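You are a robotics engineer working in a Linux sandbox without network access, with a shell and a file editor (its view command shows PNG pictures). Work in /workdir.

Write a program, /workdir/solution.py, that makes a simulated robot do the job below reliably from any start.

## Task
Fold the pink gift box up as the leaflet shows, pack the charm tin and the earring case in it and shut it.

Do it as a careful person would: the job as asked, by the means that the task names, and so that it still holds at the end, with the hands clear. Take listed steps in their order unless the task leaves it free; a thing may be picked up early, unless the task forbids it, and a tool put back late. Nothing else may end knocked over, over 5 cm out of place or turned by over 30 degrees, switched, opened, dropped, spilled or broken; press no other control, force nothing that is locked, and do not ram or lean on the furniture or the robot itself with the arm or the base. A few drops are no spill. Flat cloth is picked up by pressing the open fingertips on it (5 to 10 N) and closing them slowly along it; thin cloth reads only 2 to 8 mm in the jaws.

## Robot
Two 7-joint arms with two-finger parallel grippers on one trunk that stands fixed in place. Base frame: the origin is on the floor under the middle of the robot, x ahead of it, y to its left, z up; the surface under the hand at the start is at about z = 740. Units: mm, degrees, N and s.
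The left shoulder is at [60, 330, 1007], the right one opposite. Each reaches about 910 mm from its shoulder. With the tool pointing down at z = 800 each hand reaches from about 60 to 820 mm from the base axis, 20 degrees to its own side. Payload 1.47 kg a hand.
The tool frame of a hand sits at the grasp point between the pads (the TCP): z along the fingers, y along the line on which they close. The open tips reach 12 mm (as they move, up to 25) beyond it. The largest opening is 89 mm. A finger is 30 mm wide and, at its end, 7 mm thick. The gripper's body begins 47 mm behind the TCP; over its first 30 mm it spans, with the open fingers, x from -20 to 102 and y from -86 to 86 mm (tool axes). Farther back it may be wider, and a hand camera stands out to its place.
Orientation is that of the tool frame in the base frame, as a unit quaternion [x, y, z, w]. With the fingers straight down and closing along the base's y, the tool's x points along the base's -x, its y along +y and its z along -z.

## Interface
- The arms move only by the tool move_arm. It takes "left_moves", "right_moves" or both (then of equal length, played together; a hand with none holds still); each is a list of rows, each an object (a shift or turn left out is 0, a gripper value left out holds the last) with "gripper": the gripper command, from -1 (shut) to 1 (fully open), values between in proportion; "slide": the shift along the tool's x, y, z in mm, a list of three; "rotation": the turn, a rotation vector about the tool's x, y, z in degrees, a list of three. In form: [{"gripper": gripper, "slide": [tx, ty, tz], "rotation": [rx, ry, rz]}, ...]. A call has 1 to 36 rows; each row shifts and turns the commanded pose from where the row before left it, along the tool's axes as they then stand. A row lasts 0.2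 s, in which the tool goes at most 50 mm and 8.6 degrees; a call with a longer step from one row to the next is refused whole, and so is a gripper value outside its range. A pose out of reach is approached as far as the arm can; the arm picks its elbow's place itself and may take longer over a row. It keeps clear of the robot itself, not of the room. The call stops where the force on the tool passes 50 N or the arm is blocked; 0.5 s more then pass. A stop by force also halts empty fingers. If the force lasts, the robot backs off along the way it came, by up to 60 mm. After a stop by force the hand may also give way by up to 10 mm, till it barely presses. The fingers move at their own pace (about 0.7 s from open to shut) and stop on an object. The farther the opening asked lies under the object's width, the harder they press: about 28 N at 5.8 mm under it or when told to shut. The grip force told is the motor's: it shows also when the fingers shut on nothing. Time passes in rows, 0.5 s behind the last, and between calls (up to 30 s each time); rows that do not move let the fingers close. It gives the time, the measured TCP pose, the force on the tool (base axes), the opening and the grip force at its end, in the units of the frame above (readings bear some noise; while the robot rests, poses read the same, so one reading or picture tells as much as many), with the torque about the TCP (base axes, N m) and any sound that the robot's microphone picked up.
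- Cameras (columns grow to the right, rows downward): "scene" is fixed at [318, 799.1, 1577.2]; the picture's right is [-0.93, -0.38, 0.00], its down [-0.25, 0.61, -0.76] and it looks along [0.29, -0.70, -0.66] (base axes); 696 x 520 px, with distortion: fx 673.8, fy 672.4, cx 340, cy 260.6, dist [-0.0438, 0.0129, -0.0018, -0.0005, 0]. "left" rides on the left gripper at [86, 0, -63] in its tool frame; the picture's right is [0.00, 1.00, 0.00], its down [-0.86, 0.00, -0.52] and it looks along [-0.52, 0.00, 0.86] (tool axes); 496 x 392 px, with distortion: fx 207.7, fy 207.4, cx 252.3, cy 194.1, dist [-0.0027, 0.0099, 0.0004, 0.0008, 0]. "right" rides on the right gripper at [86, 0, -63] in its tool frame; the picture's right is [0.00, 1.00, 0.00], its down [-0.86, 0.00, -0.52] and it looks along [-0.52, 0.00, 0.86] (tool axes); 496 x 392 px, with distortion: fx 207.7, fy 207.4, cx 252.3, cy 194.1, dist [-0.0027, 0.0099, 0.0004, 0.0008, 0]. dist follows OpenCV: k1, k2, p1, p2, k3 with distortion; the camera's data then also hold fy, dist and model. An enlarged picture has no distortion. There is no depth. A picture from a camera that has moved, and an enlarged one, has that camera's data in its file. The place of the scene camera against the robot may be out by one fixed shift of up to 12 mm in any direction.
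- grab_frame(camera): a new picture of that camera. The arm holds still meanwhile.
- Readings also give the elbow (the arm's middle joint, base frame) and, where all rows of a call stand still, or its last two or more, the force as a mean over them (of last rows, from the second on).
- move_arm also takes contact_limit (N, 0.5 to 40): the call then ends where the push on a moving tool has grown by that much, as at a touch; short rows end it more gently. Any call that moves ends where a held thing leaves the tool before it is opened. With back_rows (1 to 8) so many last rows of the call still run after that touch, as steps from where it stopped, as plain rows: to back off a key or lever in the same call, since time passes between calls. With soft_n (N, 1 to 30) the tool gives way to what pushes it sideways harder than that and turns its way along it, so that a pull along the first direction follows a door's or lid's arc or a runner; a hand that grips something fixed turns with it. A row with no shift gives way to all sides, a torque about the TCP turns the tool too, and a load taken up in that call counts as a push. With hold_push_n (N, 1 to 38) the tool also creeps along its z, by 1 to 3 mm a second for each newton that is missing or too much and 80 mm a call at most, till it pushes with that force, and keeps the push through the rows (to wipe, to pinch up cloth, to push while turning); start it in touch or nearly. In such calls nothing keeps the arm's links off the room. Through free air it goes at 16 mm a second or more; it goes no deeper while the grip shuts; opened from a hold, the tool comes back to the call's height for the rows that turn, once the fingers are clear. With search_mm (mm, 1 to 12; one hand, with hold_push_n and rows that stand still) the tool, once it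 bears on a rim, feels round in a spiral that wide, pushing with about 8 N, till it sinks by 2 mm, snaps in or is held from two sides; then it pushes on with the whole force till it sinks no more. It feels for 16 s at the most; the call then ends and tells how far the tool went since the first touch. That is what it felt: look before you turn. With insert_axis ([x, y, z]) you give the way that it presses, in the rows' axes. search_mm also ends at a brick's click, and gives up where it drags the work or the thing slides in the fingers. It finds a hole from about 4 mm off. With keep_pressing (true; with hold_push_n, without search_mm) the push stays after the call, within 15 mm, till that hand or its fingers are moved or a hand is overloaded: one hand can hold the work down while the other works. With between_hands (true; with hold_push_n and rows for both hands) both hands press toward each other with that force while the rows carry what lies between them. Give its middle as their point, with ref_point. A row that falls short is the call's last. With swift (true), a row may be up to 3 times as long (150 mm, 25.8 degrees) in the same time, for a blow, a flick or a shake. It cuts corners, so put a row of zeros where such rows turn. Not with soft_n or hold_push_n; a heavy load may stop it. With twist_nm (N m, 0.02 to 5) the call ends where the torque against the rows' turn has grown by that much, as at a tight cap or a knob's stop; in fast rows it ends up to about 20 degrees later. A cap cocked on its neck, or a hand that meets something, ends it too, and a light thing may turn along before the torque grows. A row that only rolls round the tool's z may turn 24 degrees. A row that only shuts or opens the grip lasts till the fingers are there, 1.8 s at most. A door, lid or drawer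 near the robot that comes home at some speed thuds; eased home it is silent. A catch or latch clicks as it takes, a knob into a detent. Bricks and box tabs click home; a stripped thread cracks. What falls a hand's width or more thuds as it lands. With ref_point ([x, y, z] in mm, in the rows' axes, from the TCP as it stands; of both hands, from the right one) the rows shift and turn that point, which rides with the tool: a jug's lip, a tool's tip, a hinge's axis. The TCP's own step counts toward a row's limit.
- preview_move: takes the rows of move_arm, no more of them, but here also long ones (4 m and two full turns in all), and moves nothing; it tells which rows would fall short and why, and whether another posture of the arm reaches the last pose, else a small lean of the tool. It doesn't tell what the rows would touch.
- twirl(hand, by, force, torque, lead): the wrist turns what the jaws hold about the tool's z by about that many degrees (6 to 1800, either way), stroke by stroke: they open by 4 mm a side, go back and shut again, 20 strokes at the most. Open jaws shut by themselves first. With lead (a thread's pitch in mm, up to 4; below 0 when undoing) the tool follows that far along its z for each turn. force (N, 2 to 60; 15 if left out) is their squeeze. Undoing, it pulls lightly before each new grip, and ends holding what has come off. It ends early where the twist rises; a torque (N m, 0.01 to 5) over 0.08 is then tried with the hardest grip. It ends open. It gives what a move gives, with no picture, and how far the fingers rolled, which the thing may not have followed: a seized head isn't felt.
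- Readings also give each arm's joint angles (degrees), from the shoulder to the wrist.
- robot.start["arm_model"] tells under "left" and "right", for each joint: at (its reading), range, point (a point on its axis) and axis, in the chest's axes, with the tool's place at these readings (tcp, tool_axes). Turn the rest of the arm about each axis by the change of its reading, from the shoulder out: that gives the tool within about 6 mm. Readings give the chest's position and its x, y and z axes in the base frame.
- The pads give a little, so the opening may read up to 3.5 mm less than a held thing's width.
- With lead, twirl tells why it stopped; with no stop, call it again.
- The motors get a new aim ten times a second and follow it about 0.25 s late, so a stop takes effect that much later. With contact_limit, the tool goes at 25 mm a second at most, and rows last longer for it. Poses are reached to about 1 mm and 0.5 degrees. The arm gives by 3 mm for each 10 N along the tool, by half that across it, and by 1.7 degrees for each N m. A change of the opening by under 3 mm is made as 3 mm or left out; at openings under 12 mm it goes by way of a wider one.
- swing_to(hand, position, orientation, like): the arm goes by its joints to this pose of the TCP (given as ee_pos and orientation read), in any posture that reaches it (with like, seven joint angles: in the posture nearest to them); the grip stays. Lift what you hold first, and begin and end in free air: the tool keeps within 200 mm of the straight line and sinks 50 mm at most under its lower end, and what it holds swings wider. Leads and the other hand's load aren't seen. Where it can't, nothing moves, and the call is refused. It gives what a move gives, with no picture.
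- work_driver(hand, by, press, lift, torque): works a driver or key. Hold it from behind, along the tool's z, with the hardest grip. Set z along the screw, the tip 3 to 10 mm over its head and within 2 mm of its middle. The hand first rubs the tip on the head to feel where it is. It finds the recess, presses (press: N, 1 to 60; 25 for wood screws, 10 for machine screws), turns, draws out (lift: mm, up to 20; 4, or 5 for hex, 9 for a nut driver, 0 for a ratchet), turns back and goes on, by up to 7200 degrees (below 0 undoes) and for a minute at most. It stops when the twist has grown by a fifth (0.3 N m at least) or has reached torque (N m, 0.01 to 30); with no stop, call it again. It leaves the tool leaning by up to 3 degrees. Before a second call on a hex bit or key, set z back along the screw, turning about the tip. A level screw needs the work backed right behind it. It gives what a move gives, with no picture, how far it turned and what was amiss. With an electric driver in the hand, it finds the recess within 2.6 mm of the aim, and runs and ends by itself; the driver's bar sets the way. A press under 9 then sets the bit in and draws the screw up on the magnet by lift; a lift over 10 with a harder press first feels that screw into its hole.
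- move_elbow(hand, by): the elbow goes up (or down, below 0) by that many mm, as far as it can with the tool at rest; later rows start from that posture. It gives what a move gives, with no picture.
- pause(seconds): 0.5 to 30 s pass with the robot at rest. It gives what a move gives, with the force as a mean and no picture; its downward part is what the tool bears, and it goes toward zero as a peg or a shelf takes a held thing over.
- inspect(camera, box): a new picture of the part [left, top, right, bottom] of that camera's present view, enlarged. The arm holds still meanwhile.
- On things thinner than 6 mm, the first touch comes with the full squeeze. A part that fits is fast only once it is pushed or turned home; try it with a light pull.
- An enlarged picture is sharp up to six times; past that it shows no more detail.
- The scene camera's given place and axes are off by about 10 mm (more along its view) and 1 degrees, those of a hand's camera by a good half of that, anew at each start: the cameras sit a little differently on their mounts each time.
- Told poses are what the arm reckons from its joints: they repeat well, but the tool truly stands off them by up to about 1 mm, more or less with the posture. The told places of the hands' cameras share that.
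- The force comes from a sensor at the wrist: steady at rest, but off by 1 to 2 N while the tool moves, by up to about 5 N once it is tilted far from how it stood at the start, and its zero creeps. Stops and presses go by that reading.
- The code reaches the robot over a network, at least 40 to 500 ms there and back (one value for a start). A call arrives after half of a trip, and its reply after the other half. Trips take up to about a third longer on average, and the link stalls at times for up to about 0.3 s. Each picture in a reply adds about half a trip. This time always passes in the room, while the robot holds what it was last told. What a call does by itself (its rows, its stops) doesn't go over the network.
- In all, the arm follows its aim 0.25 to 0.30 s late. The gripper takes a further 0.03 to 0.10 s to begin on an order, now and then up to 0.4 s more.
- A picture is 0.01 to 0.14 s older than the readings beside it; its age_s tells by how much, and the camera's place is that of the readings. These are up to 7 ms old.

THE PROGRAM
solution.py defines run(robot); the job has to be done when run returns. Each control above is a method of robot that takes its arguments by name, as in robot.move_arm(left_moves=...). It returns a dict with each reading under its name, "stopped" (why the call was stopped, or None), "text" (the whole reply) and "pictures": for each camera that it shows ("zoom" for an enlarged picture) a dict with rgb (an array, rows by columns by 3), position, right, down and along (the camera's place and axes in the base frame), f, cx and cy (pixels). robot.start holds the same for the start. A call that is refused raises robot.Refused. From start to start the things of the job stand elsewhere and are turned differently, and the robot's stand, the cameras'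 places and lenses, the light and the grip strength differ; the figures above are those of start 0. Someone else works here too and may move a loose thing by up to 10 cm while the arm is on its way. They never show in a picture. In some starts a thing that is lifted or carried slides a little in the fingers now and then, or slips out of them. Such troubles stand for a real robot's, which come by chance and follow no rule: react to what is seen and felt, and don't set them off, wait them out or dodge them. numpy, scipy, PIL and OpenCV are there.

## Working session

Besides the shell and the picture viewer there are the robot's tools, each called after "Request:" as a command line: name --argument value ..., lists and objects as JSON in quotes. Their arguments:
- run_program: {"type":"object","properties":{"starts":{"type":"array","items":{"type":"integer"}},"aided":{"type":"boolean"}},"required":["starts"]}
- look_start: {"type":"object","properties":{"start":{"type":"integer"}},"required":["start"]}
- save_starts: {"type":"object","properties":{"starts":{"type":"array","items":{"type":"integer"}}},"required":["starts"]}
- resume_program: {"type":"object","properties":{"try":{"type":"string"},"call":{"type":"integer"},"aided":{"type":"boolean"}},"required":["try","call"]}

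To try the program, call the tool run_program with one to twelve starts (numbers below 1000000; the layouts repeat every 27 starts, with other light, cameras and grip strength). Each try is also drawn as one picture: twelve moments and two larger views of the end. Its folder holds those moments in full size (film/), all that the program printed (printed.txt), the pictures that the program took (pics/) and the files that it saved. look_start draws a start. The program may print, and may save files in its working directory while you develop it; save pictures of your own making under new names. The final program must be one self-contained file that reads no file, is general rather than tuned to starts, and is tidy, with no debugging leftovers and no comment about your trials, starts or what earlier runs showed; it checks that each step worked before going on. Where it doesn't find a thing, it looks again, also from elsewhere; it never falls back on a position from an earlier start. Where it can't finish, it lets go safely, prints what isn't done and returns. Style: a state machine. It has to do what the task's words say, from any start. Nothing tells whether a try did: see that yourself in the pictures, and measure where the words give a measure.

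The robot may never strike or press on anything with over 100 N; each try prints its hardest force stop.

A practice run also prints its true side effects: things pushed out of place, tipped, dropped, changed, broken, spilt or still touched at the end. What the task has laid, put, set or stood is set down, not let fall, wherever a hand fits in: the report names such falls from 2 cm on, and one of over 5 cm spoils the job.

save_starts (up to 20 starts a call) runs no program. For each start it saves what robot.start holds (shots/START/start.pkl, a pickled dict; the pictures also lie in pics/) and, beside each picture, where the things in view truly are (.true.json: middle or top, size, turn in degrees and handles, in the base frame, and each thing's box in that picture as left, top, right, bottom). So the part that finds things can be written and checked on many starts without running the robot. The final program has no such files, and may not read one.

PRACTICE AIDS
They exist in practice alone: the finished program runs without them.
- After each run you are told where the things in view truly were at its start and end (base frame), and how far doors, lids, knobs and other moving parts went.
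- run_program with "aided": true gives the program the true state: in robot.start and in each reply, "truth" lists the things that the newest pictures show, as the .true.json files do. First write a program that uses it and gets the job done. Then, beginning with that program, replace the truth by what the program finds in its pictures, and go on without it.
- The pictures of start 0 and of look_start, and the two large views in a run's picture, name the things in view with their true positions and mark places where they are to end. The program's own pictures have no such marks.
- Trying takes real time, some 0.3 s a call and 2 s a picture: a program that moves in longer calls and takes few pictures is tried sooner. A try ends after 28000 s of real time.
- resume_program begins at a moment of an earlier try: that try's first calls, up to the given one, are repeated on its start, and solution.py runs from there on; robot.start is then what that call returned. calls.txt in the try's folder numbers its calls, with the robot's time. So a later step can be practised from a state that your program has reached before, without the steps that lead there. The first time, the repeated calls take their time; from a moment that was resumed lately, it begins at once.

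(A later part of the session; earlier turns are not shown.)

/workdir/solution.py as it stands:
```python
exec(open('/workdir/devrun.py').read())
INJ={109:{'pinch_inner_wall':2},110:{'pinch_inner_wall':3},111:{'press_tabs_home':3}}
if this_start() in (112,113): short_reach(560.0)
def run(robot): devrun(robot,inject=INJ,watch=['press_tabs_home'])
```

```bash
cd /workdir; cat src/g_carry.py src/h_job.py
```

```text
# ---------------------------------------------------------------------------------- carrying

GRIP_HEIGHT = 4.0


class Carrier(Folder):
    """Finding, taking and setting down the tin and the case."""

    def __init__(self, robot):
        super().__init__(robot)
        self.seen = {}
        self.in_hand = dict.fromkeys(HANDS)

    def note_items(self, views):
        """Keep the newest clear sighting of each item."""
        for view in views:
            for item in (TIN, CASE):
                seen = find_item(view, item)
                if seen and seen.misfit < 10:
                    self.seen[item] = seen

    def floor_at(self, point):
        base = np.abs(self.box.local(point)[:2]) < (HALF_WIDTH, HALF_DEPTH)
        return CARD if base.all() else 0

    def search(self, item):
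        """Look for an item from over its last place, and then from over all parts of the table."""
        spots = [np.array([x, y, TABLE]) for x in (560, 700) for y in (-380, -130, 130, 380)]
        if item in self.seen:
            last = self.seen.pop(item).p
            spots = [last] + sorted(spots, key=lambda spot: np.linalg.norm(spot - last))
        for spot in spots:
            hand = LEFT if spot[1] > self.box.y else RIGHT
            self.rest(OTHER[hand])
            self.go(hand, camera_pose(hand, level(spot) + (40, 0, TABLE + 340)))
            seen = find_item(self.view(hand), item, self.floor_at(spot))
            if seen:
                self.seen[item] = seen
                return
        raise Trouble(f'the {item.name} is not to be seen')

    @staticmethod
    def grasp(hand, item, seen):
        """The pose that takes an item across its width; the hand leans back as far as its reach needs."""
        camera = unit(level(seen.p - SHOULDER[hand]))
        if item.length > item.width:
            length = turn_z(seen.heading) @ X
            camera = length * np.sign(length @ camera)
        for lean in range(0, 26, 5):
            height = GRIP_HEIGHT + finger_reach(item.width) + lean / 10
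            pose = Pose(seen.p + Z * height, downward(camera, -camera * lean), item.width + 22)
            if wrist_distance(hand, pose) < FULL_REACH:
                break
        return pose

    def take(self, hand, item):
        """Take an item with upright fingers; one that lies too far for that is first brought nearer."""
        self.pick_up(hand, item)
        if self.arms.aim[hand].axes[2, 2] > -0.999:
            place = self.seen[item].p
            self.move_over(hand, SHOULDER[hand] + unit(level(place - SHOULDER[hand])) * (FULL_REACH - 30))
            self.pick_up(hand, item)

    def move_over(self, hand, point):
        """Carry the held item low over the table to a point, and set it down there."""
        self.carry_to(hand, self.arms.aim[hand].p, 14)
        self.carry_to(hand, point, 14)
        self.set_down(hand)

    def pick_up(self, hand, item):
        arms = self.arms
        for _ in range(4):
            expected = self.seen[item]
            grasp = self.grasp(hand, item, expected)
            self.go(hand, grasp._replace(p=grasp.p + Z * 55))
            seen = find_item(self.view(hand), item, self.floor_at(expected.p))
            if not seen:
                self.search(item)
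                continue
            self.seen[item] = seen
            if np.linalg.norm(seen.p - expected.p) < 12 and seen.misfit < 10:
                break
        else:
            raise Trouble(f'the {item.name} is not where it was seen')
        grasp = self.grasp(hand, item, seen)
        arms.move(hand, [grasp._replace(p=grasp.p + Z * 30)] + STILL)
        if not arms.move(hand, [grasp], touch=6):
            raise Trouble(f'a finger came down on the {item.name}')
        arms.grip(hand, SHUT)
        self.in_hand[hand] = item
        self.check_grip(hand)

    def check_grip(self, hand):
        item = self.in_hand[hand]
        if abs(self.arms.width(hand) - item.width + 1) > 5:
            raise Trouble(f'the {item.name} is not in the fingers')

    def carry(self, hand, path, **options):
        self.arms.move(hand, path + STILL, carrying=True, **options)
        self.check_grip(hand)

    def carry_to(self, hand, point, height, axes=None):
        """Bring the held item over a point, with its foot `height` over the table."""
        lift = GRIP_HEIGHT + finger_reach(self.in_hand[hand].width)
        self.carry(hand, [Pose(level(point) + Z * (TABLE + height + lift), axes)], step=25, turn=6)

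    def offset_in_hand(self, hand):
        tool = self.arms.pose(hand)
        return tool.axes[:, 0] * find_in_hand(self.view(hand), self.in_hand[hand], tool)

    def lower(self, hand):
        """Lower the held item until something bears it. False if that isn't the table or the base."""
        arms, over = self.arms, self.arms.aim[hand].p
        lowest = level(over) + Z * (TABLE + self.floor_at(over) + finger_reach(self.in_hand[hand].width) + 0.5)
        if over[2] < lowest[2] + 14 or arms.move(hand, [Pose(lowest + Z * 14)], touch=4, carrying=True):
            arms.move(hand, [Pose(lowest)], step=2, touch=3, carrying=True)
        return arms.pose(hand).p[2] - lowest[2] < 19

    def release(self, hand):
        arms, item = self.arms, self.in_hand[hand]
        arms.grip(hand, max(item.width, arms.width(hand)) + 10)
        self.forget_load(hand)
        arms.move(hand, [Pose(arms.aim[hand].p + Z * 70), Pose(opening=item.width + 22)] + STILL, step=20)

    def forget_load(self, hand):
        """Note that the hand's item now lies about where the hand is."""
        p, axes, _ = self.arms.pose(hand)
        self.seen[self.in_hand[hand]] = Sighting(level(p) + Z * (TABLE + self.floor_at(p)), bearing(axes[:, 0]), np.inf)
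        self.in_hand[hand] = None

    def set_down(self, hand):
        borne = self.lower(hand)
        self.check_grip(hand)
        if not borne:
            raise Trouble(f'the {self.in_hand[hand].name} came down on something')
        self.release(hand)

    def let_go(self):
        """Set down what is still held, leave the box alone, and bring both hands to rest."""
        self.held = None
        for hand in HANDS:
            if self.in_hand[hand] and self.arms.grips(hand):
                self.lower(hand)
                self.release(hand)
            elif self.in_hand[hand]:
                self.forget_load(hand)
        for hand in sorted(HANDS, key=lambda hand: self.arms.force(hand)[2]):
            self.withdraw(hand)
        for hand in HANDS:
            self.rest(hand)


# ----------------------------------------------------------------------------------- the job

DRAG_MIDDLE, DRAG_GAIN = np.array([0.0, 30.0, CARD]), 1.15
CLEARANCE = 100.0
OVERVIEW = np.array([640.0, 0.0, TABLE + 340])
PLACES = {TIN: (LEFT, np.array([38.0, 3.0, CARD])), CASE: (RIGHT, np.array([-31.0, 3.0, CARD]))}
DOUBLE_WALL = {'front wall': 89.5, 'wall top': 90.5, 'inner wall': 89, 'left front ear': 90, 'right front ear': 90}
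MOST_TRIES = 4
Step = namedtuple('Step', 'words folds', defaults=((),))
STEPS = {
    'survey': Step('finding the blank'),
    'clear_space': Step('making room'),
    'place_blank': Step('placing the blank'),
    'fold_sides': Step('folding the sides', ('left side', 'right side')),
    'fold_ears': Step('folding the ears', [name for name in PANELS if name.endswith(('side', 'ear'))]),
    'roll_front_wall': Step('locking the front wall', ('left side', 'right side', 'front wall', 'wall top', 'inner wall')),
    'fold_wings': Step("folding the lid's wings", ('left wing', 'right wing')),
    'turn_box': Step('turning the box'),
    'fold_flap': Step('folding the flap', ('flap',)),
    'raise_back_wall': Step('raising the back wall', ('back wall', 'lid')),
    'pack_tin': Step('packing the charm tin'),
    'pack_case': Step('packing the earring case'),
    'shut_lid': Step('shutting the lid', ('back wall', 'lid', 'flap'))}


def between(start, goal, shift, turn):
    """The box after a part of its shift and of its turn from `start` to `goal`."""
    yaw = start.yaw + wrap(goal.yaw - start.yaw) * turn
    middle = start.place(DRAG_MIDDLE) * (1 - shift) + goal.place(DRAG_MIDDLE) * shift
    x, y, _ = middle - turn_z(yaw) @ DRAG_MIDDLE
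    return Box(x, y, wrap(yaw), start.folds)


def next_drag(start, goal):
    """The parts of the way to `goal` that one drag covers."""
    way = np.linalg.norm(goal.place(DRAG_MIDDLE) - start.place(DRAG_MIDDLE))
    return min(DRAG_GAIN, 120 / max(way, 1)), min(DRAG_GAIN, 60 / max(abs(wrap(goal.yaw - start.yaw)), 1))


def clearance(point, boxes):
    outlines = (panel.outline.astype(np.float32) for panel in PANELS.values())
    hull = cv2.convexHull(np.concatenate(list(outlines)))
    return min(-cv2.pointPolygonTest(hull, tuple(box.local(point)[:2]), True) for box in boxes)


class Job(Carrier):
    """The state machine. Each state does a step, checks it, and returns the next state."""

    def __init__(self, robot):
        super().__init__(robot)
        self.folding_place = self.packing_place = None
        self.drags = 0

    def survey(self):
        """Find the blank, the table's edge and the items, and fit the hand cameras on the blank."""
        views = []
        for hand in HANDS:
            self.arms.swing(hand, REST[hand])
            views.append(self.view(hand))
        for hand in HANDS:
            self.go(hand, camera_pose(hand, OVERVIEW + OUTWARD[hand] * 190))
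            views.append(self.view(hand))
        self.box = locate(views, Box(550, 0, 0), np.arange(0, 360, 5))
        if abs(self.box.y) > 400 or self.box.x > 800:
            raise Trouble('no blank lies within reach')
        for hand in HANDS:
            self.rest(OTHER[hand])
            out, middle = OUTWARD[hand], self.box.place((0, 45, 320))
            middle = middle + out * max(0, -80 - middle @ out)
            for offset, camera, lean in ((X * 50 + out * 70, X, 18), (out * 130, out, 0), (out * -60, -out, 0)):
                self.go(hand, camera_pose(hand, middle + offset, camera, lean))
                views.append(self.view(hand))
        self.rest(RIGHT)
        self.box = locate(views[2:], self.box, np.arange(0, 360, 4))
        self.box, _ = fit(views, self.box, mounts=self.mounts, reaches=(14, 10, 5, 3, 2))
        if min(fit([view for view in views if view.camera == hand], self.box, reaches=(2,))[1] for hand in HANDS) < 0.8:
            raise Trouble('the flat blank is not to be seen')
        self.note_items(views)
        edge = table_edge(views)
        self.folding_place = Box(np.clip(edge + 115, 440, max(505, edge + 85)), 0, -90)
        self.packing_place = Box(max(505, edge + 95), -20, 0)
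        return self.clear_space

    def space_needed(self):
        """Places that the blank and the box will pass through."""
        boxes = [self.box]
        for _ in range(5):
            start = boxes[-1]
            shift, turn = np.minimum(next_drag(start, self.folding_place), 1)
            boxes += [between(start, self.folding_place, shift * part, turn * part) for part in (0.25, 0.5, 0.75, 1)]
        return boxes + [between(self.folding_place, self.packing_place, part, part) for part in np.linspace(0, 1, 7)]

    def clear_space(self):
        """Set aside an item that lies where the blank or the hands will go."""
        needed = self.space_needed()
        for item in PLACES:
            if item not in self.seen:
                self.search(item)
        for item, other in ((TIN, CASE), (CASE, TIN)):
            if clearance(self.seen[item].p, needed) > CLEARANCE:
                continue
            hand = LEFT if self.seen[item].p[1] > self.seen[other].p[1] else RIGHT
            spots = [np.array([x, y * OUTWARD[hand][1], TABLE]) for x in range(int(self.packing_place.x), 730, 15)
                     for y in range(200, 441, 15)]
            spots = [spot for spot in spots if np.linalg.norm(spot - self.seen[other].p) > 120]
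            spot = max(spots, key=lambda spot: 10 * min(clearance(spot, needed), CLEARANCE + 15)
                       - np.linalg.norm(spot - self.seen[item].p))
            if clearance(spot, needed) < clearance(self.seen[item].p, needed) + 10:
                continue
            self.take(hand, item)
            self.move_over(hand, spot)
            self.rest(hand)
        return self.place_blank

    def place_blank(self):
        """Drag the blank with two fingertips until its front end overhangs the table's edge."""
        hand = LEFT if self.box.y > 0 else RIGHT
        self.go(OTHER[hand], self.beside(OTHER[hand]))
        self.note_items([self.look(hand)])
        start, goal = self.box, self.folding_place
        slack = np.clip(self.drags - 4, 0, 4)
        if start.is_near(goal, 10 + slack, 4 + slack):
            self.drags = 0
            return self.fold_sides
        self.drags += 1
        if self.drags % 14 == 0:
            raise Trouble('the blank does not follow the fingers')
        if self.drags < 8 and min(clearance(seen.p, self.space_needed()) for seen in self.seen.values()) < 45:
            return self.clear_space
        span, spread, ahead = (48, 15, 0) if self.loose_folds() else (115, 0, 45)
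        shift, turn = next_drag(start, goal)
        way = [between(start, goal, shift * part, turn * part) for part in np.linspace(0, 1, 5)]
        paths = {}
        for hand in HANDS:
            outward = OUTWARD[hand] @ way[2].axes
            paths[hand] = []
            for box in way:
                point = box.place(DRAG_MIDDLE + outward * span)
                back = level(SHOULDER[hand] - point)
                lean = unit(back) * np.clip((np.linalg.norm(back) - 600) / 4.7, 0, 28) + box.axes @ outward * spread
                paths[hand].append(on_surface(point, downward(turn_z(ahead * SIDE[hand]) @ box.axes @ outward, lean)))
        self.press({hand: path[0] for hand, path in paths.items()}, 10)
        self.arms.move_both({hand: [pose._replace(p=pose.p + self.arms.aim[hand].p - path[0].p) for pose in path[1:]]
                             + STILL for hand, path in paths.items()}, step=5.5)
        self.arms.move_both({hand: [Pose(self.arms.aim[hand].p + Z * 40)] for hand in HANDS}, step=15)
        self.box = between(start, goal, shift / DRAG_GAIN, turn / DRAG_GAIN)
        return self.place_blank

    def fold_up(self, hand, name, middle, length, top, rest):
        """Raise a panel that the other hand holds, and check that it stays near `rest` degrees."""
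        panel = PANELS[name]
        hinge = panel.hinge + middle
        if self.box.folds[name] < 20:
            self.lift_edge(hand, hinge, panel.outward, length)
        self.sweep(hand, hinge, panel.outward, length, top, rest - 15)
        self.box = self.box.folded({name: rest})
        self.look(hand, max(hinge[1] - 40, 30), [name])
        if self.box.folds[name] < rest - 15:
            raise Trouble(f'the {name} is not up')

    def is_astray(self):
        return not self.box.is_near(self.folding_place, 25, 10)

    def fold_sides(self):
        if self.is_astray():
            return self.place_blank
        for hand in (RIGHT, LEFT):
            if self.box.folds[hand + ' side'] < 50:
                self.hold_flat(OTHER[hand])
                self.fold_up(hand, hand + ' side', 0 * Y, 51, 136, 69)
        return self.fold_ears

    def fold_ears(self):
        if self.is_astray():
            return self.place_blank
        for hand in (LEFT, RIGHT):
            ears = {FRONT: hand + ' front ear', BACK: hand + ' back ear'}
            due = {end: name for end, name in ears.items() if self.box.folds[name] < 60}
            if not due:
                continue
            self.hold_flat(OTHER[hand])
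            for end in due:
                self.sweep_ear(hand, end, 160 if end == FRONT else 179)
            self.box = self.box.folded({hand + ' side': 55, **{name: 85 + 6 * end for end, name in due.items()}})
            self.look(hand, read=[hand + ' side', *due.values()])
            if min(self.box.folds[name] for name in due.values()) < 60:
                raise Trouble(f'a {hand} ear is not folded in')
        self.stand_sides()
        self.box = self.box.folded({hand + ' side': 69 for hand in HANDS})
        self.go(LEFT, self.beside(LEFT))
        self.look(RIGHT)
        return self.roll_front_wall

    def roll_front_wall(self):
        if self.is_astray():
            return self.place_blank
        self.hold(LEFT, (-48, 20, CARD), -X, (-15, 0), force=20)
        wall, curl = self.box.folds['front wall'], self.box.folds['wall top'] + self.box.folds['inner wall']
        self.reach_front_end()
        if curl < 55:
            self.crease_front_wall()
            self.box = self.box.folded({'front wall': 45})
            self.bear_on_back_ears()
            self.bend_wall_top()
        else:
            self.bear_on_back_ears()
            self.raise_curled_wall()
        self.box = self.box.folded({'wall top': 35, 'inner wall': 20})
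        self.check_back_ears()
        self.box = self.box.folded({'front wall': 50, 'wall top': 40, 'inner wall': 55})
        self.pinch_inner_wall()
        stood_before = wall > 80 and curl > 160
        if self.press_tabs_home() < 2 and not stood_before:
            raise Trouble('the tabs have not clicked into their slots')
        self.box = self.box.folded({**DOUBLE_WALL, 'left side': 90, 'right side': 90})
        self.go(LEFT, self.beside(LEFT))
        self.look(RIGHT)
        self.box, self.locked = self.box.folded(DOUBLE_WALL), DOUBLE_WALL
        return self.fold_wings

    def fold_wings(self):
        for hand in (RIGHT, LEFT):
            if self.box.folds[hand + ' wing'] < 75:
                self.hold_flat(OTHER[hand], 190)
                self.fold_up(hand, hand + ' wing', WING_MIDDLE * Y, 42.6, 176, 90)
        return self.turn_box

    def turn_box(self):
        """Turn the box side-on, where one hand reaches its front and the other its lid."""
        self.rest(LEFT)
        self.look(RIGHT)
        if not self.box.is_near(self.packing_place, 15, 6):
            self.carry_by_front_wall(self.packing_place.folded(self.box.folds))
            self.look(RIGHT)
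        if not self.box.is_near(self.packing_place, 15, 6):
            raise Trouble('the box has not followed the hand')
        return self.fold_flap

    def fold_flap(self):
        """The flap is overbent only a little: its spring against the front wall keeps the lid shut."""
        if self.box.folds['flap'] < 45:
            self.hold(RIGHT, (0, 165, CARD), X, (0, -18), y=200)
            self.fold_up(LEFT, 'flap', 0 * X, 43.4, 120, 60)
        return self.raise_back_wall

    def raise_back_wall(self):
        if self.box.lid_rise() < 22:
            self.hold_front_wall(90)
            self.headroom = OVER_LID
            self.lift_lid_by_flap()
            self.crease_back_wall()
            self.box = self.box.folded({'back wall': 35, 'lid': 6})
            self.look(LEFT, 60, ['back wall', 'lid'])
        if self.box.lid_rise() < 22:
            raise Trouble('the back wall is not up')
        return self.pack_tin

    def is_packed(self, item):
        seen = self.seen[item]
        return (np.abs(self.box.local(seen.p)[:2] - (0, 3)) < (48, 24)).all() and seen.misfit < 12

    def pack(self, item):
        """Carry an item low over the table to the box, and over the wall to its place."""
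        hand, place = PLACES[item]
        if self.is_packed(item):
            return
        self.rest(OTHER[hand])
        self.take(hand, item)
        start, axes = self.seen[item].p, self.box.axes @ downward(X)
        gate = self.box.place((165, 0, 0) if hand == LEFT else (place[0], -140, 0))
        if not self.floor_at(start):
            self.carry_to(hand, start, 14)
            if hand == LEFT:
                self.carry_to(hand, (gate[0], start[1]), 14, axes)
            self.carry_to(hand, gate, 14, axes)
        self.carry_to(hand, self.arms.aim[hand].p, 66)
        self.carry_to(hand, self.box.place(place) - self.offset_in_hand(hand), 66, axes)
        self.set_down(hand)
        seen = find_item(self.view(hand), item, CARD)
        self.look(hand)
        if seen:
            self.seen[item] = seen
        else:
            self.search(item)
        if not self.is_packed(item):
            raise Trouble(f'the {item.name} does not lie in the box')

    def pack_tin(self):
        self.pack(TIN)
        return self.pack_case

    def pack_case(self):
        self.pack(CASE)
        return self.shut_lid

    def is_shut(self):
        return self.box.folds['back wall'] > 78 and self.box.folds['back wall'] + self.box.folds['lid'] > 174

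    def shut_lid(self):
        if not self.is_shut():
            self.hold_front_wall(20)
            self.lower_lid()
            self.tuck_flap()
            self.box = self.box.folded({'back wall': 88, 'lid': 93, 'flap': 87})
            self.rest(RIGHT)
            self.look(LEFT, 0, ['back wall', 'lid'])
        if not self.is_shut():
            raise Trouble('the lid has not stayed shut')
        self.rest(LEFT)
        return None

    def recover(self, step):
        """Let go, and find out how the box stands and where any item that was lost lies."""
        lost = [item for item in self.in_hand.values() if item]
        self.let_go()
        if self.folding_place:
            self.find_box([name for name in step.folds if name not in self.locked])
        for item in lost:
            self.search(item)

    def run(self, state):
        """Step through the states; one that meets trouble is tried again from a safe pose."""
        troubles, upset = Counter(), False
        while state and troubles[state] < MOST_TRIES:
            step = STEPS[state.__name__]
            try:
                if upset:
                    self.recover(step)
                state, upset = state(), False
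            except (Trouble, self.robot.Refused) as trouble:
                print(f'Trouble in {step.words}: {trouble}')
                troubles[state] += 1
                upset = True
        if state:
            self.give_up(step)

    def give_up(self, step):
        steps = list(STEPS.values())
        print('Not done:', '; '.join(later.words for later in steps[steps.index(step):]))
        try:
            self.let_go()
        except (Trouble, self.robot.Refused) as trouble:
            print('The hands may not be clear:', trouble)


def run(robot):
    job = Job(robot)
    job.run(job.survey)
```

```bash
cd /workdir; cat sm; ./sm 55 56 57 58 59 60 61 62 63 64 65 66 2>&1 | cut -c1-220 | head -100
```

```text
#!/bin/bash
# summary of logs
for n in "$@"; do f=logs/$(printf %03d $((10#$n))).txt; echo "--- $n $(head -1 $f)"; grep -E 'TROUBLE|!!|Traceback|Error|end t|stop .*(passed|blocked)' $f | sed 's/true \[[^]]*\]//' | sed -E 's/ (FW|WT|IW|RS|LS|RFE|LFE|RBE|LBE)=(88|89|90|91)\/(89|90|91)//g; s/array//g; s/\[ +/[/g; s/ +/ /g'| cut -c1-210; done
--- 55 0 /workdir/runs/064_start15 Sun Dec 27 18:37:10 2026
156 !! heard: click, click
250 pack_tin TROUBLE the charm tin is not in the fingers | 0.0 err[0.2 -0.5] 0.2 BW=32/32 LID=0/3 F=60/63 RW=90/90 LW=91/85
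316 end t=719 Sun Dec 27 18:58:20 2026 | -2.0 err[-3. 0.4] 0.4 BW=87/87 LID=91/90 F=88/87 RS=89/88 RW=90/91 LS=89/93 LW=90/91
--- 56 0 /workdir/runs/064_start112 Sun Dec 27 18:37:14 2026
26 survey TROUBLE the flat blank is not to be seen | -126.0 err[1.1 0.1] -0.3 
196 !! heard: click, click
339 end t=768 Sun Dec 27 18:59:42 2026 | 0.0 err[-3.1 -2. ] -0.0 WT=92/90 BW=88/87 LID=93/93 F=87/87 RW=90/91 LS=91/94 LW=90/91
--- 57 0 /workdir/runs/064_start111 Sun Dec 27 18:37:14 2026
148 !! INJECT press_tabs_home
148 press_tabs_home TROUBLE the arm was stopped: passed its limit (injected) | -90.0 err[0.7 -0.1] 0.5 FW=90/50 WT=70/40 IW=110/55 RS=92/72 RFE=90/79 LS=92/73 LFE=90/78
148 roll_front_wall TROUBLE the arm was stopped: passed its limit (injected) | -90.0 err[0.7 -0.1] 0.5 FW=90/50 WT=70/40 IW=110/55 RS=92/72 RFE=90/79 LS=92/73 LFE=90/78
185 !! heard: click, click
326 end t=740 Sun Dec 27 18:59:21 2026 | 0.0 err[-4.2 -1.6] 0.5 WT=87/90 IW=92/89 BW=88/88 LID=90/90 F=89/87 RW=90/91 RBE=89/85 LS=89/93 LW=90/91 LBE=89/85
--- 58 0 /workdir/runs/064_start113 Sun Dec 27 18:37:14 2026
162 !! heard: click, click
310 end t=725 Sun Dec 27 18:58:48 2026 | 0.0 err[-2.6 -2. ] 0.2 BW=88/87 LID=91/90 F=89/87 RW=90/91 RBE=89/84 LS=89/93 LW=90/92
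--- 59 0 /workdir/runs/064_start23 Sun Dec 27 18:37:40 2026
160 !! heard: click, click
301 end t=699 Sun Dec 27 18:56:51 2026 | 0.0 err[-2.8 -0.3] 0.3 BW=88/87 LID=92/92 F=87/87 RS=89/88 RW=90/91 LS=89/94 LW=90/92
--- 60 0 /workdir/runs/064_start26 Sun Dec 27 18:37:44 2026
165 !! heard: click, click
307 end t=832 Sun Dec 27 19:00:19 2026 | 0.0 err[-2.5 -0.1] 0.3 BW=87/87 LID=91/92 F=88/87 RS=91/88 RW=91/92 LS=91/94 LW=92/93 LBE=90/92
--- 61 0 /workdir/runs/064_start108 Sun Dec 27 18:37:48 2026
181 !! heard: click, click
329 end t=773 Sun Dec 27 19:00:12 2026 | 0.0 err[-3.3 -1.5] -0.1 BW=87/87 LID=91/91 F=88/87 RS=89/88 RW=89/90 LS=89/93 LW=90/92 LBE=89/85
--- 62 0 /workdir/runs/064_start116 Sun Dec 27 18:37:48 2026
172 !! heard: click, click
313 end t=765 Sun Dec 27 18:58:58 2026 | 0.0 err[-2.5 0.5] 0.4 BW=87/87 LID=91/90 F=88/87 RS=89/88 RW=90/92 RBE=89/85 LS=89/93 LW=90/92
--- 63 0 /workdir/runs/064_start103 Sun Dec 27 18:38:17 2026
190 !! heard: click, click
336 end t=787 Sun Dec 27 19:00:09 2026 | 0.0 err[-2.9 -0.5] 0.0 BW=88/87 LID=92/93 F=87/87 RS=89/88 RW=90/91 RBE=89/84 LS=89/94 LW=90/92
--- 64 0 /workdir/runs/064_start109 Sun Dec 27 18:38:19 2026
163 !! INJECT pinch_inner_wall
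163 pinch_inner_wall TROUBLE the arm was stopped: passed its limit (injected) | -92.0 err[0.8 -0.9] -0.7 FW=89/50 WT=88/40 IW=65/55 RS=90/72 RFE=90/80 RBE=94/91 LS=90/73 LFE=90/78 LBE=96/91
163 roll_front_wall TROUBLE the arm was stopped: passed its limit (injected) | -92.0 err[0.8 -0.9] -0.7 FW=89/50 WT=88/40 IW=65/55 RS=90/72 RFE=90/80 RBE=94/91 LS=90/73 LFE=90/78 LBE=96/91
199 !! heard: click, click
343 end t=819 Sun Dec 27 19:00:37 2026 | 0.0 err[-3.7 -0.5] 0.2 BW=87/88 LID=91/91 F=88/87 RS=89/88 RW=90/91 LS=89/93 LW=90/89 LBE=89/86
--- 65 0 /workdir/runs/064_start110 Sun Dec 27 18:38:24 2026
138 !! INJECT pinch_inner_wall
138 pinch_inner_wall TROUBLE the arm was stopped: passed its limit (injected) | -89.0 err[-4. -1.2] 0.3 FW=90/50 WT=69/40 IW=111/55 RS=92/71 RFE=90/79 RBE=92/91 LS=92/74 LFE=90/80 LBE=91/85
138 roll_front_wall TROUBLE the arm was stopped: passed its limit (injected) | -89.0 err[-4. -1.2] 0.3 FW=90/50 WT=69/40 IW=111/55 RS=92/71 RFE=90/79 RBE=92/91 LS=92/74 LFE=90/80 LBE=91/85
168 pinch_inner_wall TROUBLE the inner wall is not against the front wall | -89.0 err[0.4 -11.9] 0.1 FW=56/50 WT=33/40 IW=75/55 RS=79/72 RFE=86/79 RBE=124/91 LS=77/73 LFE=92/80 LBE=124/84
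168 roll_front_wall TROUBLE the inner wall is not against the front wall | -89.0 err[0.4 -11.9] 0.1 FW=56/50 WT=33/40 IW=75/55 RS=79/72 RFE=86/79 RBE=124/91 LS=77/73 LFE=92/80 LBE=124/84
209 !! heard: click, click
352 end t=864 Sun Dec 27 19:02:31 2026 | 0.0 err[-1.7 -2. ] -0.3 BW=88/87 LID=91/91 F=89/87 RW=90/88 RBE=89/85 LS=89/93 LW=91/87 LBE=89/84
--- 66 0 /workdir/runs/064_start114 Sun Dec 27 18:38:24 2026
166 !! heard: click, click
309 end t=740 Sun Dec 27 18:58:59 2026 | 0.0 err[-2.8 -0.5] 0.2 BW=88/87 LID=92/91 F=88/87 RW=90/88 LS=89/93 LW=90/90
```

```bash
cd /workdir; cp solution.py solution_devstub.py; cat src/[a-h]_*.py > final.py; python -m pyflakes final.py 2>&1 | head; python -m pycodestyle --max-line-length=125 final.py 2>&1 | head; awk 'length>120' final.py | wc -l; python -c "import final; print('ok')"; grep -n -B3 '^# ------' final.py | head -60; ls runs | tail -3; ls runs/064* | head -30
```

```text
python3.13: No module named pyflakes
python3.13: No module named pycodestyle
7
ok
27-    """A step did not go as it should."""
28-
29-
30:# ---------------------------------------------------------------------------------- geometry
--
66-    return turn_about(np.cross(Z, level(lean)), angle) @ axes if angle else axes
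67-
68-
69:# -------------------------------------------------------------------------------------- arms
--
237-            raise Trouble('the arm was stopped: ' + reply['stopped'])
238-
239-
240:# ----------------------------------------------------------------------------------- the box
--
334-        return faces
335-
336-
337:# ------------------------------------------------------------------------------------ vision
--
594-    return x - far * drop + item.length / 2 if 2 < drop + z < 26 else 0
595-
596-
597:# ------------------------------------------------------------------------- looking and holding
--
745-        self.hold(hand, (side * 35, y, CARD), X * side, (side * 15, 0), y=max(y - 40, 30))
746-
747-
748:# ----------------------------------------------------------------------------------- folding
--
1062-        arms.move(LEFT, [Pose(arms.aim[LEFT].p + away * 4 + Z * 10), Pose(arms.aim[LEFT].p + away * 6 + Z * 60)])
1063-
1064-
1065:# ---------------------------------------------------------------------------------- carrying
--
1214-            self.rest(hand)
1215-
1216-
1217:# ----------------------------------------------------------------------------------- the job
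064_start15
064_start23
064_start26
runs/064_start103:
calls.txt
film
film.png
pics
printed.txt
solution.py

runs/064_start108:
calls.txt
film
film.png
pics
printed.txt
solution.py

runs/064_start109:
calls.txt
film
film.png
pics
printed.txt
solution.py

runs/064_start110:
calls.txt
film
film.png
pics
printed.txt
```

View /workdir/runs/064_start103/film.png

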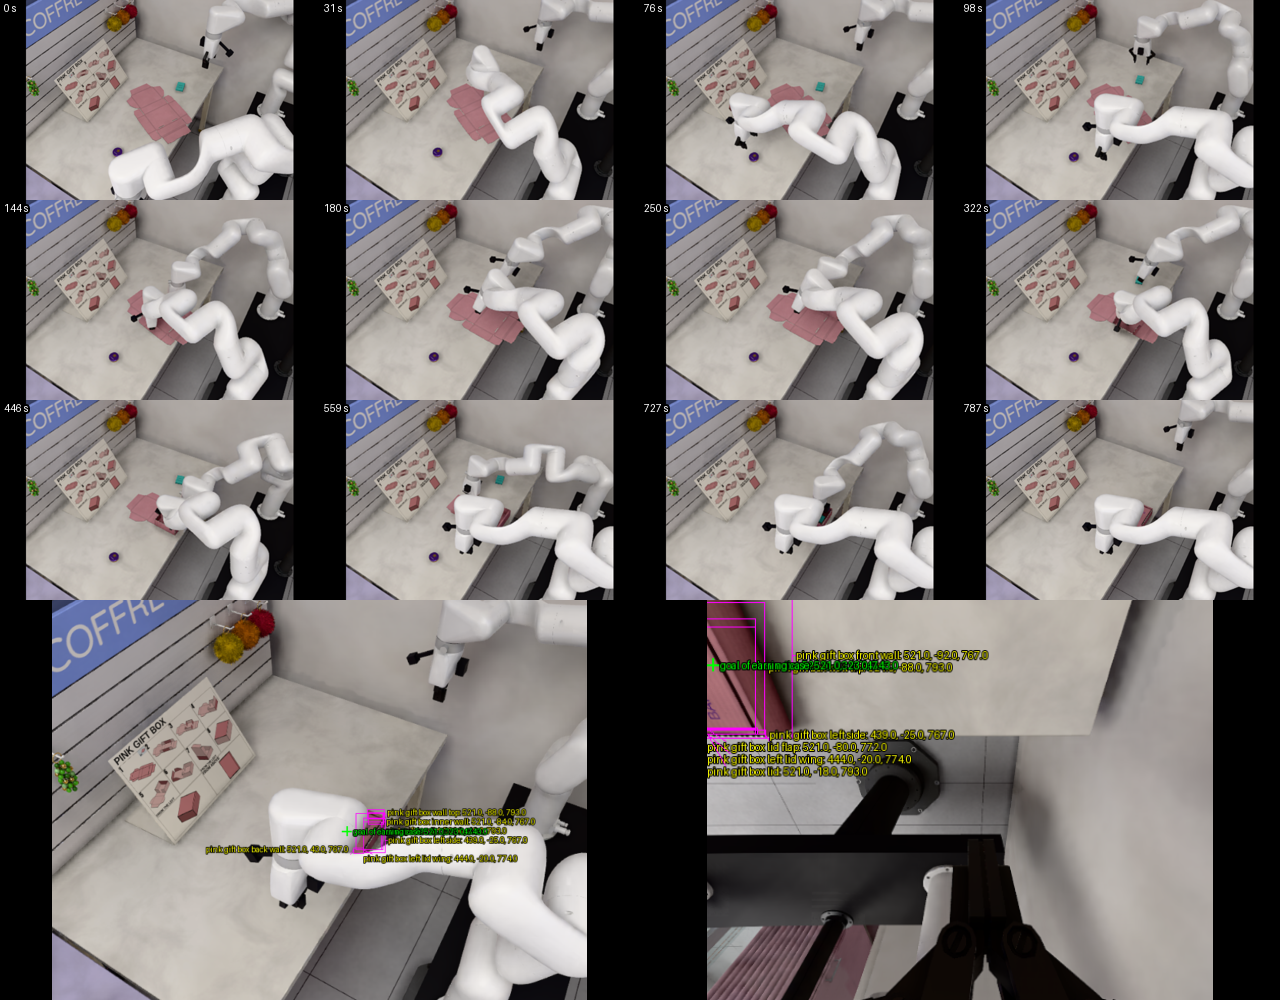

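```bash
cd /workdir; cat devrun.py
```

```text
# dev wrapper: exec'd by solution.py
import inspect,glob,time,pickle,os,traceback
for f in sorted(glob.glob('/workdir/src/[a-z]_*.py')): exec(compile(open(f).read(),f,'exec'))
np.set_printoptions(precision=1,suppress=True,linewidth=200)
SHORT=lambda n:'LID' if n=='lid' else ''.join(w[0] for w in n.replace('lid ','').split()).upper()
class Spy:
    def __init__(s,r): s.r=r; s.start=r.start; s.Refused=r.Refused; s.n=0; s.T={}; s.take(r.start); s.log=[]
    def take(s,x):
        if isinstance(x,dict):
            for t in x.get('truth') or []: s.T[t['name'].replace('pink gift box','').strip() or 'box']=t
        return x
    def __getattr__(s,k):
        def f(**kw):
            s.n+=1; x=s.take(getattr(s.r,k)(**kw))
            if 'left_joint angles' in x and k not in('grab_frame',):
                fn=[f.function for f in inspect.stack(0) if f.filename.endswith(('f_fold.py','g_carry.py','h_job.py','e_bench.py'))]
                with open(s.logname.replace('logs','jl'),'a') as f:
                    for h in HANDS:
                        if k=='move_arm' and h+'_moves' not in kw or kw.get('hand',h)!=h: continue
                        print(s.n,h[0],*['%.0f'%v for v in x[h+'_joint angles']],'|',*['%.0f'%v for v in x[h+'_elbow']],'|','<'.join(fn[:3]),file=f)
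            if x.get('stopped'): s.say('   stop',x['stopped'][:60])
            for l in x['text'].split('\n'):
                if 'heard' in l or 'out of reach' in l: s.say('   !!',l[:120])
            if s.watch and k=='move_arm' and any(f.function in s.watch for f in inspect.stack(0)):
                s.job.arms.reading=x; s.job.tag('  . g%.0f'%x['right_gripper_force' if 'right_moves' in kw else 'left_gripper_force'],'left' if 'left_moves' in kw else 'right')
            if k=='move_arm':
                names=[f.function for f in inspect.stack(0)]
                for fn in list(s.inject):
                    if fn in names:
                        s.inject[fn]-=1
                        if s.inject[fn]==0:
                            del s.inject[fn]; s.say('   !! INJECT',fn); x=dict(x,stopped='passed its limit (injected)')
            return x
        return f
    watch=(); inject={}
    def say(s,*a):
        with open(s.logname,'a') as f: print(s.n,*a,file=f)
    def angles(s): return {SHORT(k):t['now'] for k,t in s.T.items() if 'now' in t}
class Dev(Job):
    stop_at=None
    def tag(s,t,h=None):
        T=s.robot.T; o=t
        if h and s.box: o+=f" {h[0]}{s.box.local(s.arms.tip(h))} F{s.arms.force(h)@s.box.axes} oF{s.arms.force(OTHER[h])@s.box.axes} w{s.arms.width(h)}"
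        if 'box' in T and s.box:
            b=T['box']; A=s.robot.angles(); o+=f" | true {b['centre']} {b['yaw']} err{-s.box.local(b['centre'])[:2]} {wrap(s.box.yaw-b['yaw']):.1f} "
            o+=' '.join(f"{SHORT(n)}={A[SHORT(n)]:.0f}/{v:.0f}" for n,v in s.box.folds.items() if SHORT(n) in A and (abs(v)>2 or abs(A[SHORT(n)])>2))
        elif s.box: o+=f" | ({s.box.x:.0f},{s.box.y:.0f},{s.box.yaw:.1f}) "+' '.join(f"{SHORT(n)}={v:.0f}" for n,v in s.box.folds.items() if abs(v)>2)
        s.robot.say(o)
def traced(name):
    def f(s,*a,**k):
        try: r=getattr(Job,name)(s,*a,**k)
        except Trouble as e: s.tag(f'{name} TROUBLE {e}'); raise
        h=a[0] if a and isinstance(a[0],str) and a[0] in HANDS else 'left' if name in('bear_on_back_ears','press_tabs_home','lift_lid_by_flap','crease_back_wall','lower_lid','tuck_flap') else 'right' if name in('crease_front_wall','bend_wall_top','raise_curled_wall','pinch_inner_wall','press','carry_by_front_wall') else None
        x=''
        if name=='look': h=None; x=f' {s.share:.2f}'
        if name in('take','set_down'): x=str([(it.name[:5],s.seen[it].p[:2],round(s.seen[it].misfit,1),s.robot.T.get(it.name,{}).get('centre')) for it in s.seen])
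        if name=='offset_in_hand': x=str(r)
        if name=='survey': x=f' P1 {s.folding_place.x} {s.mounts["left"]} {s.mounts["right"]}'
        if name in STATES:
            x+=' -> '+(r.__name__ if r else 'END')
            if r: s.save(r.__name__)
        s.tag(('== ' if name in STATES else '')+name+x,h)
        if name in STATES and r and r.__name__==s.stop_at: return None
        return r
    f.__name__=name; return f
STATES=[n for n,v in vars(Job).items() if callable(v) and n in 'survey clear_space place_blank fold_sides fold_ears roll_front_wall lock_tabs fold_wings turn_box fold_flap raise_back_wall pack_tin pack_case shut_lid check finish'.split()]
for n in STATES+[n for n in 'look press lift_edge sweep sweep_ear stand_sides crease_front_wall bear_on_back_ears bend_wall_top raise_curled_wall pinch_inner_wall press_tabs_home carry_by_front_wall lift_lid_by_flap crease_back_wall lower_lid tuck_flap take set_down offset_in_hand search recover'.split() if hasattr(Job,n)]: setattr(Dev,n,traced(n))
_fit=fit
def fit(*a,**k):
    r=_fit(*a,**k); Dev.share=r[1]; return r
def _pack(v):
    if isinstance(v,Box): return ('BOX',v.x,v.y,v.yaw,v.folds)
    if isinstance(v,Item): return ('ITEM',v.name)
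    if isinstance(v,Sighting): return ('SIGHT',*v)
    if isinstance(v,Pose): return ('POSE',*v)
    if isinstance(v,dict): return {_pack(k):_pack(x) for k,x in v.items()}
    if isinstance(v,set): return {_pack(x) for x in v}
    return v
def _unpack(v):
    if isinstance(v,tuple) and v and isinstance(v[0],str):
        if v[0]=='BOX': return Box(*v[1:])
        if v[0]=='ITEM': return TIN if v[1]==TIN.name else CASE
        if v[0]=='SIGHT': return Sighting(*v[1:])
        if v[0]=='POSE': return Pose(*v[1:])
    if isinstance(v,dict): return {_unpack(k):_unpack(x) for k,x in v.items()}
    if isinstance(v,set): return {_unpack(x) for x in v}
    return v
def key(r): return '%.1f_%.0f_%.0f'%(r['time_s'],r['left_ee_pos'][0],r['right_ee_pos'][1])
def save(s,state):
    d={k:_pack(v) for k,v in vars(s).items() if k not in('robot','arms') and not callable(v)}
    pickle.dump((state,d,_pack(s.arms.aim),s.robot.n,s.robot.start.get('arm_model')),open(f'/workdir/state/{s.robot.name}_{s.robot.n}.pkl','wb'))
Dev.save=save
def begin(robot,resume=None):
    spy=Spy(robot); n=len(glob.glob('/workdir/logs/*'))
    while True:
        try: os.close(os.open(f'/workdir/logs/{n:03d}.txt',os.O_CREAT|os.O_EXCL)); break
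        except FileExistsError: n+=1
    spy.name=f'{n:03d}'; spy.logname=f'/workdir/logs/{n:03d}.txt'; print('log',spy.name); spy.say(os.getcwd(),time.ctime())
    first='survey'
    if resume:
        spy.start=dict(robot.start); extra=0
        if 'left_ee_pos' not in spy.start: spy.start.update(robot.pause(seconds=0.5)); extra=1
    if isinstance(resume,list):
        def dist(r):
            aim=_unpack(pickle.load(open(f'/workdir/state/{r}.pkl','rb'))[2]); return sum(np.linalg.norm(aim[h].p-spy.start[h+'_ee_pos']) for h in HANDS)
        resume=min(resume,key=dist); spy.say('resume',resume)
    if resume:
        first,d,aim,spy.n,am=pickle.load(open(f'/workdir/state/{resume}.pkl','rb'))
        spy.n+=extra
        spy.start['arm_model']=am
    j=Dev(spy); spy.job=j
    if resume: vars(j).update({k:_unpack(v) for k,v in d.items()}); j.arms.aim=_unpack(aim)
    return j,first
def devrun(robot,resume=None,stop_at=None,watch=(),inject={}):
    j,first=begin(robot,resume); j.robot.inject=dict(inject.get(int(os.getcwd().split('start')[-1]),{})); first={'pack':'pack_tin'}.get(first,first); j.robot.watch=watch; j.stop_at=stop_at
    try: j.run(getattr(j,first))
    except Exception as e: j.robot.say(traceback.format_exc()[-900:]); print('EXC',repr(e)[:200])
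    j.tag('end t=%.0f %s'%(j.arms.reading['time_s'],time.ctime()))
def short_reach(limit):
    take=Dev.take
    def f(s,*a):
        global FULL_REACH
        FULL_REACH=limit
        try: return take(s,*a)
        finally: FULL_REACH=700.0
    Dev.take=f
def this_start(): return int(os.getcwd().split('start')[-1])
```

```bash
cd /workdir; awk 'length>120 {print FILENAME":"FNR": "length": "$0}' src/*.py; cat > unused.py <<'E'
import ast,re,sys
src=open(sys.argv[1]).read(); t=ast.parse(src)
names=set()
for n in ast.walk(t):
    if isinstance(n,(ast.FunctionDef,ast.ClassDef)): names.add(n.name)
    if isinstance(n,ast.Name) and isinstance(n.ctx,ast.Store): names.add(n.id)
    if isinstance(n,ast.Attribute) and isinstance(n.ctx,ast.Store): names.add(n.attr)
    if isinstance(n,ast.arg): names.add(n.arg)
    if isinstance(n,ast.alias): names.add(n.asname or n.name)
for k in sorted(names):
    if len(re.findall(r'\b'+re.escape(k)+r'\b',src))<2: print('unused',k)
for f in ast.walk(t):
    if isinstance(f,ast.FunctionDef):
        st={n.id for n in ast.walk(f) if isinstance(n,ast.Name) and isinstance(n.ctx,ast.Store)}|{a.arg for a in f.args.args}
        ld={n.id for n in ast.walk(f) if isinstance(n,ast.Name) and isinstance(n.ctx,ast.Load)}
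        for k in st-ld-{'_','self'}: print('local unused',f.name,k)
E
python unused.py final.py
```

```text
src/f_fold.py:78: 121:                 reach, height = length * c + CARD / 2 * s + 3 + gap, length * s - CARD / 2 * c - max(8, 20 - angle / 7.5)
src/f_fold.py:167: 121:         arms.move(RIGHT, [on_wall((wall, 4, 4), min(46, 60 - wall / 5)) for wall in (35, 45, 55, 65, 75, 83, 90)] + STILL
src/f_fold.py:170: 124:                   + [on_wall((90, 20, 3), 31 + 15 * part, 4 + 54 * part, x=15 + 30 * part) for part in np.linspace(0, 1, 6)]
src/f_fold.py:189: 125:         arms.move(RIGHT, [on_wall((90, 80, inner), reach, None, lean, TAB) for inner, reach, lean in steps for _ in range(4)]
src/f_fold.py:255: 125:         steps = (4, 2, 2), (10, 4, 4), (18, 6, 6), (28, 8, 8), (38, 8, 9), (50, 10, 10), (50, 10, 10), (38, 6, 9), (28, 4, 8)
src/f_fold.py:287: 122:                        + [self.on_lid(90, *step) for step in ((17, 100), (22, 88), (28, 76), (36, 66), (45, 58))] + STILL)
src/h_job.py:16: 123:     'roll_front_wall': Step('locking the front wall', ('left side', 'right side', 'front wall', 'wall top', 'inner wall')),
```

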